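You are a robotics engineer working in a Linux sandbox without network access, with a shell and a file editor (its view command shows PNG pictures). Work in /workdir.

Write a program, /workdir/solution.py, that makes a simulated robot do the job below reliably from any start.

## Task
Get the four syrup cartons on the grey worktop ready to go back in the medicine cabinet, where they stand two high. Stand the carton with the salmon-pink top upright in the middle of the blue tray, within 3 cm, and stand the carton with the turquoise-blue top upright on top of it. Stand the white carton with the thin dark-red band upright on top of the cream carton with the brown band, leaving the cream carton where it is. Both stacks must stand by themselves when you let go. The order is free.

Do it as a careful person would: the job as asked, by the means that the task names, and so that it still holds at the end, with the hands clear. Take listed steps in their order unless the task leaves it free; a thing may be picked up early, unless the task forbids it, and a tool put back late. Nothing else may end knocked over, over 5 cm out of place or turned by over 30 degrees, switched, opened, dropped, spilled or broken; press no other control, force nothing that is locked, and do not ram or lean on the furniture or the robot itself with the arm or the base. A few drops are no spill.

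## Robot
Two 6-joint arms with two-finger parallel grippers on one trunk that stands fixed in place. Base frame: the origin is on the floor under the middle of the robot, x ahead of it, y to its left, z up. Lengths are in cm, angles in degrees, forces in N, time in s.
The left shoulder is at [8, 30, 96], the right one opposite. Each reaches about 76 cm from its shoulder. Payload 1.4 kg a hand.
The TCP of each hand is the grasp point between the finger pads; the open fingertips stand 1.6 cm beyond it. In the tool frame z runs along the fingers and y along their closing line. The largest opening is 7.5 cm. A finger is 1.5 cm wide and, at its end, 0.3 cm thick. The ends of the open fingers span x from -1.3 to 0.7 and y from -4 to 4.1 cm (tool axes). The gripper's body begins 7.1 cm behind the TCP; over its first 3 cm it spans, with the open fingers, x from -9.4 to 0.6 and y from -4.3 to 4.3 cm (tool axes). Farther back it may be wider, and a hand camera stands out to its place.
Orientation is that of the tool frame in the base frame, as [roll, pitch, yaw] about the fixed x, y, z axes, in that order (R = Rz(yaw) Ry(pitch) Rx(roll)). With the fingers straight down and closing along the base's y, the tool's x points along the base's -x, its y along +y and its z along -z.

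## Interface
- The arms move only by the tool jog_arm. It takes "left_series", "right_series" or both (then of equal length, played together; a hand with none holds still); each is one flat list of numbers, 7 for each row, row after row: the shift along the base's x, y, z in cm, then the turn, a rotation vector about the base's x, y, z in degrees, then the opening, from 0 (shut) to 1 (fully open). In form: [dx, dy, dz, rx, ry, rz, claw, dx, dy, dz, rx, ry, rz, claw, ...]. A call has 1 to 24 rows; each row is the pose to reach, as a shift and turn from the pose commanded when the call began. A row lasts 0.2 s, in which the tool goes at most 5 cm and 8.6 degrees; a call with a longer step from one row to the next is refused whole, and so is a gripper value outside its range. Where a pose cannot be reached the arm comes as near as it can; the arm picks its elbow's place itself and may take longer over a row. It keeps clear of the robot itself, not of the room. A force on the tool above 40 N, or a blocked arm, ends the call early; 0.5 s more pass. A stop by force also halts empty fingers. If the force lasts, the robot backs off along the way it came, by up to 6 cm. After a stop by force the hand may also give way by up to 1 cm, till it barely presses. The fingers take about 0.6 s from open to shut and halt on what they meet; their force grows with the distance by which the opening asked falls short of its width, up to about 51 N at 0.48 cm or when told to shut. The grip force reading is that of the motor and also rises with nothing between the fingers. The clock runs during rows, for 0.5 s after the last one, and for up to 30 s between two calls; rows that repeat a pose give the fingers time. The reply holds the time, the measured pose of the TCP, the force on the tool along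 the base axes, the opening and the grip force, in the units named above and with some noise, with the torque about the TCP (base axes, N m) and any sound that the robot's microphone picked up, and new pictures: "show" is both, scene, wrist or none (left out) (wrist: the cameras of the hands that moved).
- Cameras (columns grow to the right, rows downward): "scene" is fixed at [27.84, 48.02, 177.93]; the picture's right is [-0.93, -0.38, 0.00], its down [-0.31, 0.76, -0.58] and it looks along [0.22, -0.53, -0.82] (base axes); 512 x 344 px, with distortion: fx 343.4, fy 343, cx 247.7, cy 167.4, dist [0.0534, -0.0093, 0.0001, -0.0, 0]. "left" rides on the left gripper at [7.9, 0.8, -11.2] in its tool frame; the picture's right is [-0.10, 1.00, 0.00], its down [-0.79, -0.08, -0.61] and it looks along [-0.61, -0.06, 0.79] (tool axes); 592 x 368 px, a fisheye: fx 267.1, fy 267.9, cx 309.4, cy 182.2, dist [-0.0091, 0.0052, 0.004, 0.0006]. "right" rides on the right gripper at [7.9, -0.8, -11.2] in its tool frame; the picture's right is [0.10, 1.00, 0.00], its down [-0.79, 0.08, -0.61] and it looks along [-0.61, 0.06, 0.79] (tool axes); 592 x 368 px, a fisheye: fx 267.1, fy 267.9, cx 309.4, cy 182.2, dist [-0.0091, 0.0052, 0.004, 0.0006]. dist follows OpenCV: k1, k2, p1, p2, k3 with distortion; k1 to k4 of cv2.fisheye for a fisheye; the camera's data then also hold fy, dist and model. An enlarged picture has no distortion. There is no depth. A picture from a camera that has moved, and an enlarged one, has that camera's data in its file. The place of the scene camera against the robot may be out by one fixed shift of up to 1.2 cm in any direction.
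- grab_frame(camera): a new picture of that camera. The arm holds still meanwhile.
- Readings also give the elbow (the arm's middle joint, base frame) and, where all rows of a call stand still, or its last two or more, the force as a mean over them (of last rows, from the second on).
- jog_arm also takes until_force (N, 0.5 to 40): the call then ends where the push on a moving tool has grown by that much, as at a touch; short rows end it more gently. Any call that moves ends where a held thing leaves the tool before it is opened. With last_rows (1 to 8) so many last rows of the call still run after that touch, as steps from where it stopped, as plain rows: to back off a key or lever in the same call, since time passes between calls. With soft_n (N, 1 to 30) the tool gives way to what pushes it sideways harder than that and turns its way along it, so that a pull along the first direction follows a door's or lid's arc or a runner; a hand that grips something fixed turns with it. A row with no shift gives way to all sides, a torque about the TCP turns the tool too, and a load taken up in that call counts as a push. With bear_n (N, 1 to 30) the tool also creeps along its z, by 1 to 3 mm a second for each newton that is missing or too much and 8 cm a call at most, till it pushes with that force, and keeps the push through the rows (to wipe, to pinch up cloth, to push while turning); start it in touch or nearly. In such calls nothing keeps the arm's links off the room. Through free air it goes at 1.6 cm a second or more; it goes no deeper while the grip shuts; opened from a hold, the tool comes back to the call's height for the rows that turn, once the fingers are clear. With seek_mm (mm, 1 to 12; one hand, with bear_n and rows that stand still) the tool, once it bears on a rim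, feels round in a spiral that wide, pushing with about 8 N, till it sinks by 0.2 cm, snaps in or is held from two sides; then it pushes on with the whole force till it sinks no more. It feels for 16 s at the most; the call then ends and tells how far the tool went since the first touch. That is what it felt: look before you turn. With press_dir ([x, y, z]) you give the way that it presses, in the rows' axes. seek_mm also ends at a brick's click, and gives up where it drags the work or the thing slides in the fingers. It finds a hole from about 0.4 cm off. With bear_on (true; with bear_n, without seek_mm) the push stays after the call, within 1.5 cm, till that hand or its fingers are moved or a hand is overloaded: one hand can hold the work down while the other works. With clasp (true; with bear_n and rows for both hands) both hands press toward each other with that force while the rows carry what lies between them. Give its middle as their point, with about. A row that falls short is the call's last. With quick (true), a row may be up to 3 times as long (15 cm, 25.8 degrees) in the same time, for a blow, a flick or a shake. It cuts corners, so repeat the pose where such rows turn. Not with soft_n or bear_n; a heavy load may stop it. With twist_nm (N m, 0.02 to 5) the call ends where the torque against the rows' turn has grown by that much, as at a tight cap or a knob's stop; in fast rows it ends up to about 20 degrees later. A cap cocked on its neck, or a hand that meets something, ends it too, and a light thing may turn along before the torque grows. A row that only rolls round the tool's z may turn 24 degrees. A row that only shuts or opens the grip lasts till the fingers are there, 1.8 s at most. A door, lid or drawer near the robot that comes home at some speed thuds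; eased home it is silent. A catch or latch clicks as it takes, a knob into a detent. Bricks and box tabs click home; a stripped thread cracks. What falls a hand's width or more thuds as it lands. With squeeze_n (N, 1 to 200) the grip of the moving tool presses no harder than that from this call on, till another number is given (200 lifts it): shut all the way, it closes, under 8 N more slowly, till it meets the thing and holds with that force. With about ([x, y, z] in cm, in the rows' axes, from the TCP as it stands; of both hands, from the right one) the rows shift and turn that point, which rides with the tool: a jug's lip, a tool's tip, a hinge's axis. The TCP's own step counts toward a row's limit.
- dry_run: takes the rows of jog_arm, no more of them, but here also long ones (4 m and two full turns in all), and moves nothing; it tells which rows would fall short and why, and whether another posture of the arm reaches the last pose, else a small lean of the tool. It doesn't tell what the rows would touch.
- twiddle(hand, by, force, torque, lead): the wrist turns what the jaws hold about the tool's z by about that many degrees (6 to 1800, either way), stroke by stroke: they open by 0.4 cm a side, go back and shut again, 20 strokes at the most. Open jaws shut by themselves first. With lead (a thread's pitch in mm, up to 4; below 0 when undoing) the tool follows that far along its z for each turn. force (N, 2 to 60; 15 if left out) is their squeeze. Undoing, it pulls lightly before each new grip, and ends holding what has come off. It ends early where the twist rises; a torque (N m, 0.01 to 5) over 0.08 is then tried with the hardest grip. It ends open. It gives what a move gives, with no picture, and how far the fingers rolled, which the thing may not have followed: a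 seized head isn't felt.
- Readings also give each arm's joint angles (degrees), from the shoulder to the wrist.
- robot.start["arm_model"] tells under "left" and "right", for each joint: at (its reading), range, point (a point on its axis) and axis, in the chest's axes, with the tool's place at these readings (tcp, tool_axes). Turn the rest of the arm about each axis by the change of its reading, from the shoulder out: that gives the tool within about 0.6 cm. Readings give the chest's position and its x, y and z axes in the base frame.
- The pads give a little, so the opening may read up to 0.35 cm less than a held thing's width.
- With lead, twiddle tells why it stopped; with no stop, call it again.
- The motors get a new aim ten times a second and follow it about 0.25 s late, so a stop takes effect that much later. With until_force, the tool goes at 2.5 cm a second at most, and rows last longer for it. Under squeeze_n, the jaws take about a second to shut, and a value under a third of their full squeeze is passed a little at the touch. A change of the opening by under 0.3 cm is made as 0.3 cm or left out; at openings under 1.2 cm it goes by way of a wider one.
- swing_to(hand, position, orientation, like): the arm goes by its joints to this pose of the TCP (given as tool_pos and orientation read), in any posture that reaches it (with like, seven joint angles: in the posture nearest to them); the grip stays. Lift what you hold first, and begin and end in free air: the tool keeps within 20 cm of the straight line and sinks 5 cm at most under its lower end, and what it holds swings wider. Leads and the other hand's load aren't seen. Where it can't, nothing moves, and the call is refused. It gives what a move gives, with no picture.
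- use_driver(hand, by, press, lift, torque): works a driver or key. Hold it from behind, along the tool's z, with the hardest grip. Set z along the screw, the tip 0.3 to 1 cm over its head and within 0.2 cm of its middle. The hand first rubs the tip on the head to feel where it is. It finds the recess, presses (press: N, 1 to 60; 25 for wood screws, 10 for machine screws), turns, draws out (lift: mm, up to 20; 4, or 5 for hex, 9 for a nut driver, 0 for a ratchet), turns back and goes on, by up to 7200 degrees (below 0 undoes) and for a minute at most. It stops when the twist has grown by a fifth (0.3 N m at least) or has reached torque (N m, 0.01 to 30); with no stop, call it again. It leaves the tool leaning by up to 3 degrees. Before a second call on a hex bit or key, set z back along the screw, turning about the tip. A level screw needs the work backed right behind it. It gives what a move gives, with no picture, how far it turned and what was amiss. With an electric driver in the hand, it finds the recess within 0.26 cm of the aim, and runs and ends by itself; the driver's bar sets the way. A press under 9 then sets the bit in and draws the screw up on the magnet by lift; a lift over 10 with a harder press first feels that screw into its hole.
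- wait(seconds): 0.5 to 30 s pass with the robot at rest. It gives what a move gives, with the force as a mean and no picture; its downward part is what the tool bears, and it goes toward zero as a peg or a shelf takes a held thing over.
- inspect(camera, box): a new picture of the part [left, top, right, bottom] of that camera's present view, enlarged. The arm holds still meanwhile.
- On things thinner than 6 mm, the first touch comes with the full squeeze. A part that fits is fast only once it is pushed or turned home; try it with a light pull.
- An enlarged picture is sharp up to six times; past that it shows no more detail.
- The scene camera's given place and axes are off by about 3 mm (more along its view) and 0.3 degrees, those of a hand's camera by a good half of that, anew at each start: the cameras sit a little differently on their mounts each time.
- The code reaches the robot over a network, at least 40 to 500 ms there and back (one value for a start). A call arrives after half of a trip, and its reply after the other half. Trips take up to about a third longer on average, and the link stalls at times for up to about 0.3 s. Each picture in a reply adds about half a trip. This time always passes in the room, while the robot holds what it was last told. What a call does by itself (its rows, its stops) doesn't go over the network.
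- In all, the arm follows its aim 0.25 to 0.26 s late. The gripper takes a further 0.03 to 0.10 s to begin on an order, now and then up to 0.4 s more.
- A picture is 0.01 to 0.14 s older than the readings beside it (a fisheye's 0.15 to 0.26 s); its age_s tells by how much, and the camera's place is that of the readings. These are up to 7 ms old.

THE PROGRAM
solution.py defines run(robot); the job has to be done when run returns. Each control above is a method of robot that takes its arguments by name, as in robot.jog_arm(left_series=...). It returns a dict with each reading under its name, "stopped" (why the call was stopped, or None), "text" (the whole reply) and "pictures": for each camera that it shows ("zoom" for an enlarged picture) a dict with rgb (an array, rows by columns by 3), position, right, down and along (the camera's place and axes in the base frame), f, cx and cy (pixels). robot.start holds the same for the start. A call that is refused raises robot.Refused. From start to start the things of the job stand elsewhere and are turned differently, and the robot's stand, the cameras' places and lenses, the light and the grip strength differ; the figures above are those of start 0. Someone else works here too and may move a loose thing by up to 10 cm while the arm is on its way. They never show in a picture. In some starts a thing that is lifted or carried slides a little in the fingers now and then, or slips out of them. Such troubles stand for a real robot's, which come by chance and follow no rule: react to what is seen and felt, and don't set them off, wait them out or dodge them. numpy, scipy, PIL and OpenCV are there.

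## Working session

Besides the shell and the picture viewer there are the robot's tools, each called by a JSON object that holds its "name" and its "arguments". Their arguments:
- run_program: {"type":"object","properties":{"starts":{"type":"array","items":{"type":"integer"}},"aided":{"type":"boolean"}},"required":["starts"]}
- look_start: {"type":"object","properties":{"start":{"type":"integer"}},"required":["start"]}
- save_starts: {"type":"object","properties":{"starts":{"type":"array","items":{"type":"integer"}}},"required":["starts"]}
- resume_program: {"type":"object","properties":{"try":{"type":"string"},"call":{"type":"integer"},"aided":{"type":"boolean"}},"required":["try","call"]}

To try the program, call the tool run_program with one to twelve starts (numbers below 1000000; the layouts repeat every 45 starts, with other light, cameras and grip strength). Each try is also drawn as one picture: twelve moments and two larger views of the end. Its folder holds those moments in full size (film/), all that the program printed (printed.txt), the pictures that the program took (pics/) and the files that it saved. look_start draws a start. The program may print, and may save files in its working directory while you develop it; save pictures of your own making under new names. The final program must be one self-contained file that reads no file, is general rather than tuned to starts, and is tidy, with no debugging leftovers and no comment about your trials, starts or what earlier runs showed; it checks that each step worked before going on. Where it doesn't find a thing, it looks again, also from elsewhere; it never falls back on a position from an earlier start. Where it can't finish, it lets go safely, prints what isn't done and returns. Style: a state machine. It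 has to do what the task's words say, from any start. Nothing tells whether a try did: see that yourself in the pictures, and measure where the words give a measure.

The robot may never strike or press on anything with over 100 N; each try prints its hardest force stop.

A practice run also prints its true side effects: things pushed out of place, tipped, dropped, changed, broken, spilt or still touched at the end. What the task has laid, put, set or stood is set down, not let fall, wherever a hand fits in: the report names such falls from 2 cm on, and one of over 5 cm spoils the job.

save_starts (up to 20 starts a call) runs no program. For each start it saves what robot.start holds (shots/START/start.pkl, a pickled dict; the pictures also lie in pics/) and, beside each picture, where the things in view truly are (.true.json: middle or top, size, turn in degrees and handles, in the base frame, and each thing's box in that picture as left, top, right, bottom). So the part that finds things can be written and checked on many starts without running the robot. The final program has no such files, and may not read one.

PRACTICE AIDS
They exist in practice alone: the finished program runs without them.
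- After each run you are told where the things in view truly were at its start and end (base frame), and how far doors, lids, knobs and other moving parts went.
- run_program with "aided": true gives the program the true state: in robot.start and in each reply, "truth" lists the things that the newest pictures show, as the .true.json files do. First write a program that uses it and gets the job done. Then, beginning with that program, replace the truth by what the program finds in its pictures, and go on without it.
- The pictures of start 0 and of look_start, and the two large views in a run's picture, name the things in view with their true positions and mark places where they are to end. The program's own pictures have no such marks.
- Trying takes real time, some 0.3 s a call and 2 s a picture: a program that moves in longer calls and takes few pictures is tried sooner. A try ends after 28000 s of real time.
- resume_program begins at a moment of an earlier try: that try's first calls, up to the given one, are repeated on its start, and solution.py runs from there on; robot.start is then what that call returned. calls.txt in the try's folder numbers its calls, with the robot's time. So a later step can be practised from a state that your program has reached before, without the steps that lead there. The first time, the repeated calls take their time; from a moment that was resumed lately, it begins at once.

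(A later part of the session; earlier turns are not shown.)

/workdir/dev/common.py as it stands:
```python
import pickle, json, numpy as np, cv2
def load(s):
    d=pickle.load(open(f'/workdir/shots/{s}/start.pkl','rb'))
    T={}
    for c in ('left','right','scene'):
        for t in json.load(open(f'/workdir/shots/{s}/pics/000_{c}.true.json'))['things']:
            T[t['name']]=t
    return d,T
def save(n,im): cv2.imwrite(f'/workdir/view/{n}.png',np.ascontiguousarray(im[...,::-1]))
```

View /workdir/runs/005_start0/film.png

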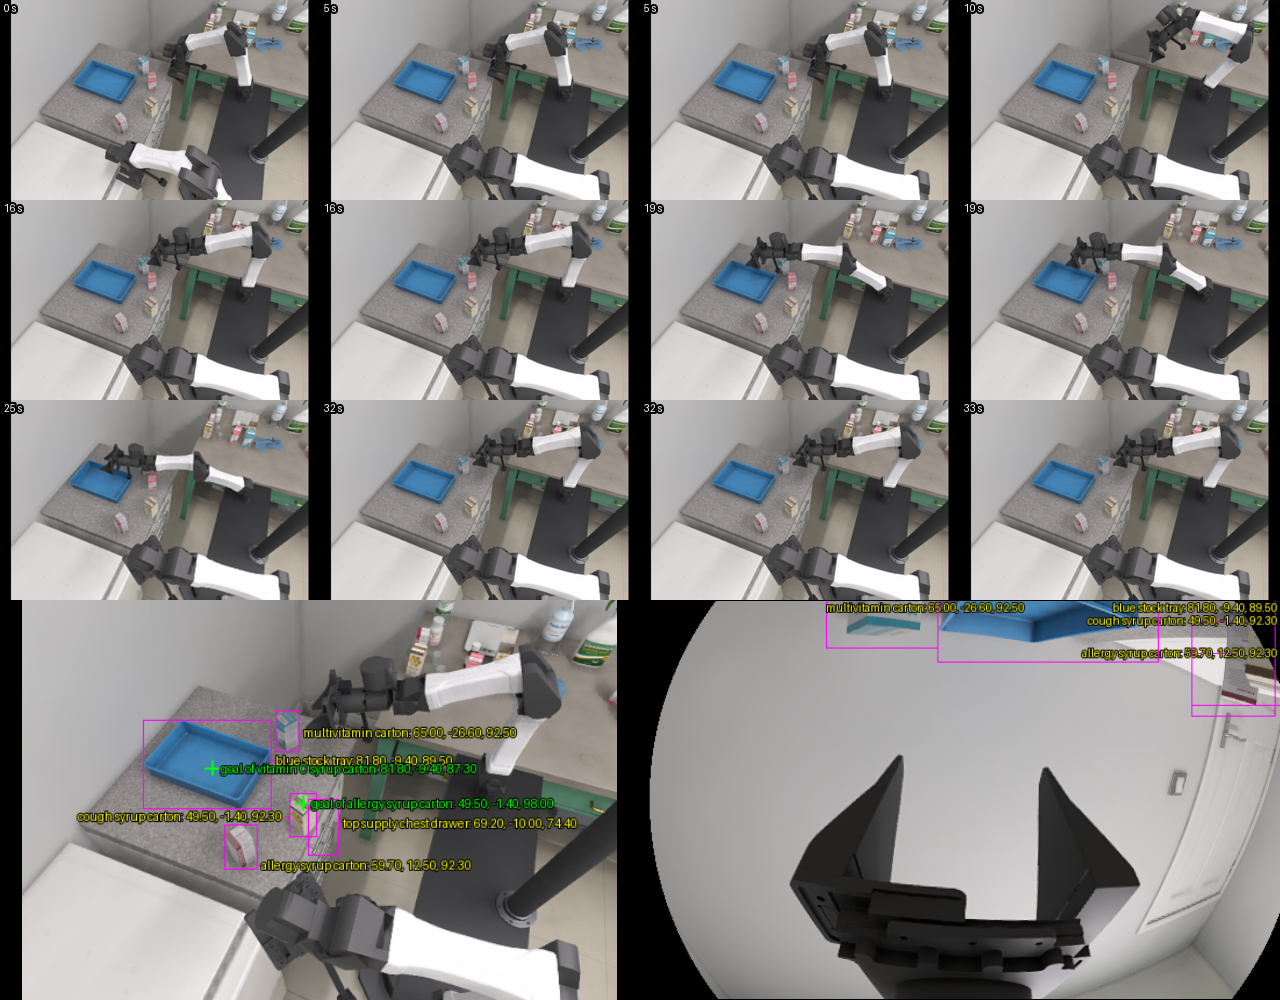

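```bash
cd /workdir/runs/005_start0/pics; cat 005_zoom.json; echo; cat 011_zoom.json; python3 -c "
import cv2,numpy as np
ims=[cv2.imread(f'{i:03d}_zoom.png') for i in (5,6,7,8,9,13,32,11)]
print([i.shape for i in ims])
ims=[cv2.resize(i,(400,400)) if k>6 else cv2.resize(i,(400,400),interpolation=cv2.INTER_CUBIC) for k,i in enumerate(ims)]
cv2.imwrite('/workdir/view/a.png',np.vstack([np.hstack(ims[:4]),np.hstack(ims[4:])]))
ims=[cv2.imread(f) for f in ('002_left.png','004_right.png','012_right.png','014_right.png')]
cv2.imwrite('/workdir/view/b.png',np.vstack([np.hstack(ims[:2]),np.hstack(ims[2:])]))
"
```

```text
{"position": [27.84, 48.02, 177.93], "right": [-0.9258, -0.3779, 0.0], "down": [-0.3088, 0.7564, -0.5766], "along": [0.2179, -0.5338, -0.817], "f": 2119.4, "cx": 278.9, "cy": 342.0, "age_s": 0.126}
{"position": [26.68, -36.33, 110.99], "right": [-0.4884, 0.8705, -0.0604], "down": [0.1653, 0.1602, 0.9731], "along": [0.8569, 0.4652, -0.2221], "f": 429.3, "cx": 319.6, "cy": 301.0, "age_s": 0.189}[(346, 512, 3), (346, 512, 3), (346, 512, 3), (346, 512, 3), (346, 512, 3), (346, 512, 3), (346, 512, 3), (592, 592, 3)]
```

View /workdir/view/a.png

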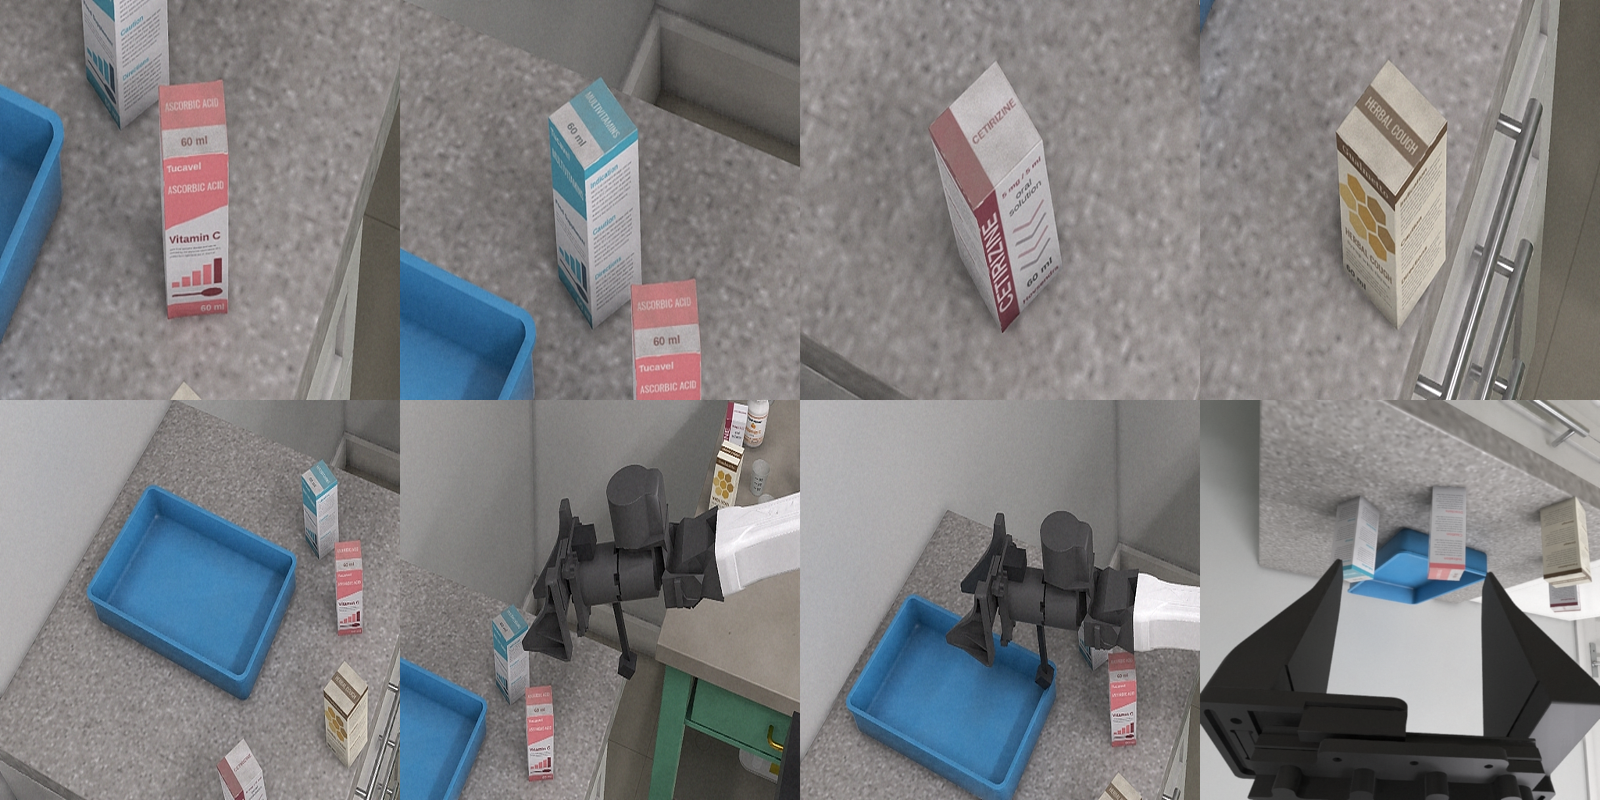

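View /workdir/view/b.png

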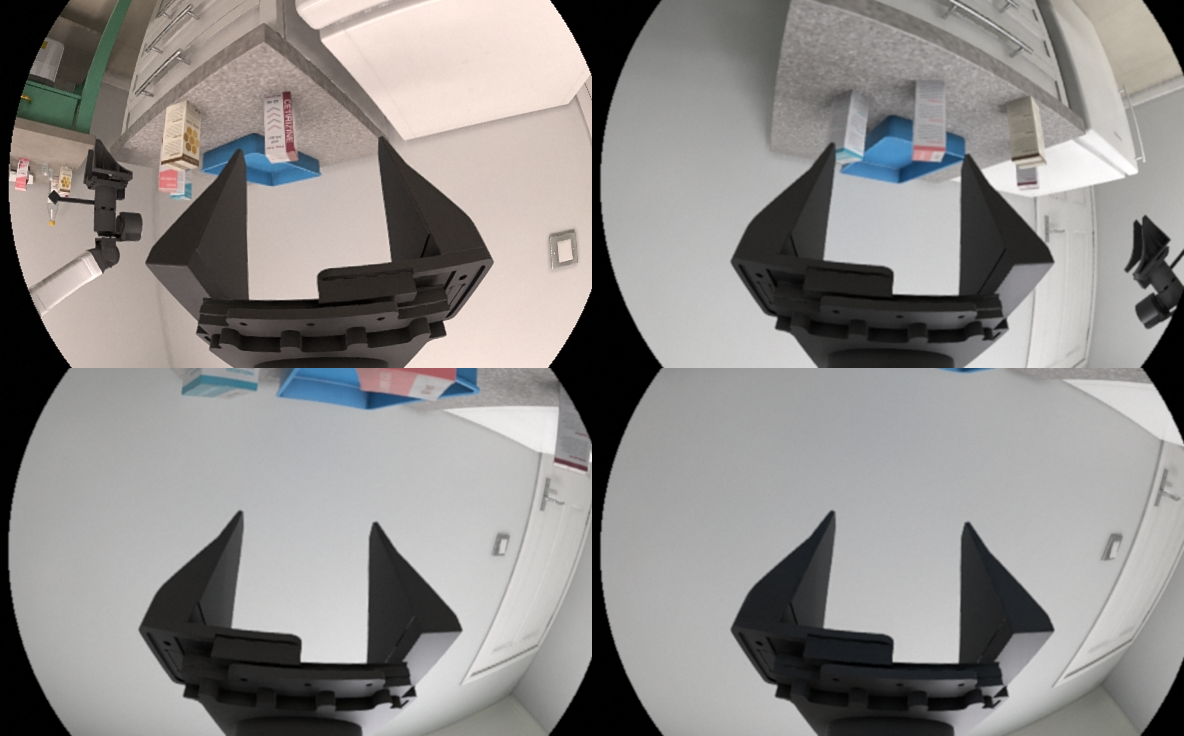

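```bash
cd /workdir/dev; python3 -c "
from common import *
from scipy.spatial.transform import Rotation as Rot
out=[]
for s in range(60):
  d,T=load(s)
  for h in('left','right'):
    m=d['arm_model'][h]; P=np.array(m['point']); A=np.array(m['axis']); q=np.array(m['at']); tcp=np.array(m['tcp']); R=np.array(m['tool_axes'])
    n=A[1]; rad=np.cross(n,[0,0,1.])
    f=lambda v:(v@rad,v[2])
    u=f(P[3]-P[1]); w=f(P[4]-P[3])
    # wrist point
    M=np.linalg.lstsq(np.c_[A[5],-A[6]],P[6]-P[5],rcond=None)[0]; p5=P[5]+A[5]*M[0]
    l=f(p5-P[4])
    e1=np.degrees(np.arctan2(u[1],u[0])); e2=np.degrees(np.arctan2(w[1],w[0])); e3=np.degrees(np.arctan2(l[1],l[0]))
    R2=Rot.from_euler('xyz',d[h+'_orientation'],degrees=True).as_matrix()
    out.append([np.hypot(*u),np.hypot(*w),np.hypot(*l),e1+q[1],e1-e2-q[3],e2-e3-q[4],*(R2.T@(tcp-p5)),(p5-P[1])@n,(P[1]-P[0])@rad])
out=np.array(out); np.set_printoptions(precision=3,suppress=True,linewidth=150)
print(out[::2].mean(0)); print(out[1::2].mean(0)); print(out.std(0))
for h in('left','right'):
  o=[]
  for s in range(60):
    d,T=load(s); c=d['pictures'][h]; R=Rot.from_euler('xyz',d[h+'_orientation'],degrees=True).as_matrix()
    o.append([*(R.T@(c['position']-d[h+'_tool_pos'])),*(R.T@c['along']),*(R.T@c['right']),c['f'],c['cx'],c['cy'],*c['rgb'].shape[:2]])
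  o=np.array(o); print(h,o.mean(0),o.std(0),o.min(0),o.max(0),sep='\n')
"
```

```text
[ 26.4    25.223   7.4    89.998 -13.763  13.763   4.399   0.     16.631   0.      2.   ]
[ 26.4    25.224   7.401  90.    -13.761  13.762   4.4     0.002  16.629  -0.002   2.   ]
[0.003 0.004 0.004 0.007 0.011 0.033 0.009 0.009 0.005 0.004 0.   ]
left
[  7.889   0.782 -11.249  -0.609  -0.06    0.791  -0.098   0.995   0.    267.1   309.4   182.2   368.    592.   ]
[0.062 0.06  0.016 0.001 0.001 0.001 0.001 0.    0.001 0.    0.    0.    0.    0.   ]
[  7.78    0.675 -11.282  -0.611  -0.062   0.789  -0.1     0.995  -0.003 267.1   309.4   182.2   368.    592.   ]
[  8.009   0.881 -11.213  -0.608  -0.058   0.792  -0.095   0.995   0.003 267.1   309.4   182.2   368.    592.   ]
right
[  7.888  -0.76  -11.332  -0.609   0.06    0.791   0.097   0.995  -0.    267.1   309.4   182.2   368.    592.   ]
[0.083 0.082 0.016 0.001 0.001 0.001 0.001 0.    0.001 0.    0.    0.    0.    0.   ]
[  7.75   -0.901 -11.373  -0.612   0.058   0.789   0.095   0.995  -0.003 267.1   309.4   182.2   368.    592.   ]
[  8.038  -0.625 -11.294  -0.608   0.062   0.792   0.099   0.995   0.002 267.1   309.4   182.2   368.    592.   ]
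```

```bash
cd /workdir; cat > dev/lib0.py <<'E'
import numpy as np, pickle, time, os, sys
from scipy.spatial.transform import Rotation as Rot
SIDE={'left':1,'right':-1}
def tool(pitch,yaw):
    p,y=np.radians([pitch,yaw])
    z=np.array([np.cos(p)*np.cos(y),np.cos(p)*np.sin(y),-np.sin(p)])
    yy=np.array([-np.sin(y),np.cos(y),0])
    return np.column_stack([np.cross(yy,z),yy,z])
def ik(h,p,R):
    w=np.array(p)-R@[4.4,0,16.63]-[6,30*SIDE[h],96]
    az=np.arctan2(w[1],w[0]); rad=np.array([np.cos(az),np.sin(az),0]); n=np.array([-rad[1],rad[0],0])
    z=R[:,2]; e3=np.arctan2(z[2],z@rad); q5=np.arcsin(z@n)
    a,b=w@rad-2-7.4*np.cos(e3),w[2]-7.4*np.sin(e3); D=np.hypot(a,b)
    c=(D*D-26.4**2-25.224**2)/(2*26.4*25.224); bend=np.arccos(np.clip(c,-1,1))
    e1=np.arctan2(b,a)+np.arctan2(25.224*np.sin(bend),26.4+25.224*np.cos(bend))
    q2=90-np.degrees(e1); q3=np.degrees(bend)+13.76; q4=90-q2-q3-np.degrees(e3)
    ok=c<0.997 and -86<q2<116 and q3<170 and abs(q4)<86 and abs(np.degrees(q5))<80
    return ok,np.round([np.degrees(az),q2,q3,q4,np.degrees(q5),51.62-D],1)
def project(c,P):
    d=np.atleast_2d(P)-c['position']
    x,y,z=d@c['right'],d@c['down'],d@c['along']
    x,y=x/z,y/z; r=x*x+y*y; k=1+c['dist'][0]*r+c['dist'][1]*r*r
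    return np.c_[c['f']*x*k+c['cx'],c['fy']*y*k+c['cy']]
class Rig:
    def __init__(s,robot):
        s.robot=robot; s.log=[]; st=s.last=robot.start; s.sc=st['pictures']['scene']
        s.cmd={h:s.pose(h) for h in SIDE}; s.claw={h:1 for h in SIDE}
        s.T={t['name']:t for t in st.get('truth',[])}
        s.log.append(('start',st,dict(s.cmd)))
    def pose(s,h):
        return np.array(s.last[h+'_tool_pos']),Rot.from_euler('xyz',s.last[h+'_orientation'],degrees=True).as_matrix()
    def rec(s,tag,r):
        s.log.append((tag,r,dict(s.cmd)))
        if 'left_tool_pos' in r: s.last=r
        for t in r.get('truth',[]): s.T[t['name']]=t
        return r
    def rows(s,h,p,R,claw,n=None,step=3):
        p0,R0=s.cmd[h]; dp=np.array(p)-p0; rv=Rot.from_matrix(R@R0.T).as_rotvec(degrees=True)
        n=n or min(22,int(max(np.linalg.norm(dp)/step,np.linalg.norm(rv)/6))+1)
        for i in range(1,n+1):
            ok,q=ik(h,p0+dp*i/n,Rot.from_rotvec(rv*i/n,degrees=True).as_matrix()@R0)
            if not ok: print('IK!',h,i,n,q)
        return [float(v) for i in list(range(1,n+1))+[n,n] for v in (*dp*i/n,*rv*i/n,claw)]
    def go(s,h,p,R,claw=None,n=None,step=3,**k):
        if claw is not None: s.claw[h]=claw
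        r=s.robot.jog_arm(**{h+'_series':s.rows(h,p,R,s.claw[h],n,step)},**k); s.cmd[h]=(np.array(p,float),R)
        s.rec(f'go {h}',r); q,Q=s.pose(h)
        print(len(s.log)-1,'t',r['t'],h,np.round(p,2),'err',np.round(q-p,2),np.round(Rot.from_matrix(Q@R.T).as_rotvec(degrees=True),1),'F',r[h+'_ft_force'],'open',r[h+'_opening'],r[h+'_gripper_force'],r['stopped'],[l for l in r['text'].split('\n') if 'reach' in l or 'heard' in l])
        return r
    def zoom(s,P,w,tag):
        u,v=project(s.sc,P)[0]; H,W=s.sc['rgb'].shape[:2]; hh=w*H/W
        l=int(np.clip(u-w/2,0,W-w)); t=int(np.clip(v-hh/2,0,H-hh))
        return s.rec(tag,s.robot.inspect(camera='scene',box=[l,t,int(l+w),int(t+hh)]))
    def park(s):
        for h,y in SIDE.items():
            p,R=s.cmd[h]
            if p[2]<100: s.go(h,[p[0],p[1],101],tool(86,0))
            s.go(h,[24,31*y,106],tool(65,0))
    def save(s): pickle.dump(s.log,open('log.pkl','wb'))
E
cat > dev/exp2.py <<'E'
def run(robot):
    g=Rig(robot); g.park()
    g.rec('scene',robot.grab_frame(camera='scene'))
    for n,t in list(g.T.items()):
        if 'carton' in n: g.zoom(t['centre'],100,n)
    tr=[t for n,t in g.T.items() if 'tray' in n][0]
    g.zoom(tr.get('top',tr.get('centre')),220,'tray')
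    for h,y in SIDE.items():
        g.go(h,[34,22*y,110],tool(60,-30*y),show='wrist')
        g.go(h,[44,15*y,108],tool(45,-25*y),show='wrist')
        g.go(h,[24,31*y,106],tool(65,0))
    g.save()
E
cat dev/lib0.py dev/exp2.py > solution.py; cd dev; python3 -c "
from lib0 import *
for p,t,y in (([39.7,-30,101],86,0),([30.6,-30,101],86,0),([24,-31,106],65,0),([34,-22,110],60,30),([44,-15,108],45,25)): print(ik('right',p,tool(t,y)))"
```

```text
(np.True_, array([ 0. , 21.4, 71.6, 83. ,  0. ,  6.4]))
(np.True_, array([ 0. ,  0.6, 96.7, 78.8,  0. , 12.9]))
(np.True_, array([ -3.8, -29.5, 108.2,  76.3,   1.6,  16.6]))
(np.True_, array([13.4, -7.7, 85.8, 72.9,  8.2,  9.9]))
(np.True_, array([20.6,  0.9, 89.7, 44.4,  3.1, 10.9]))
```

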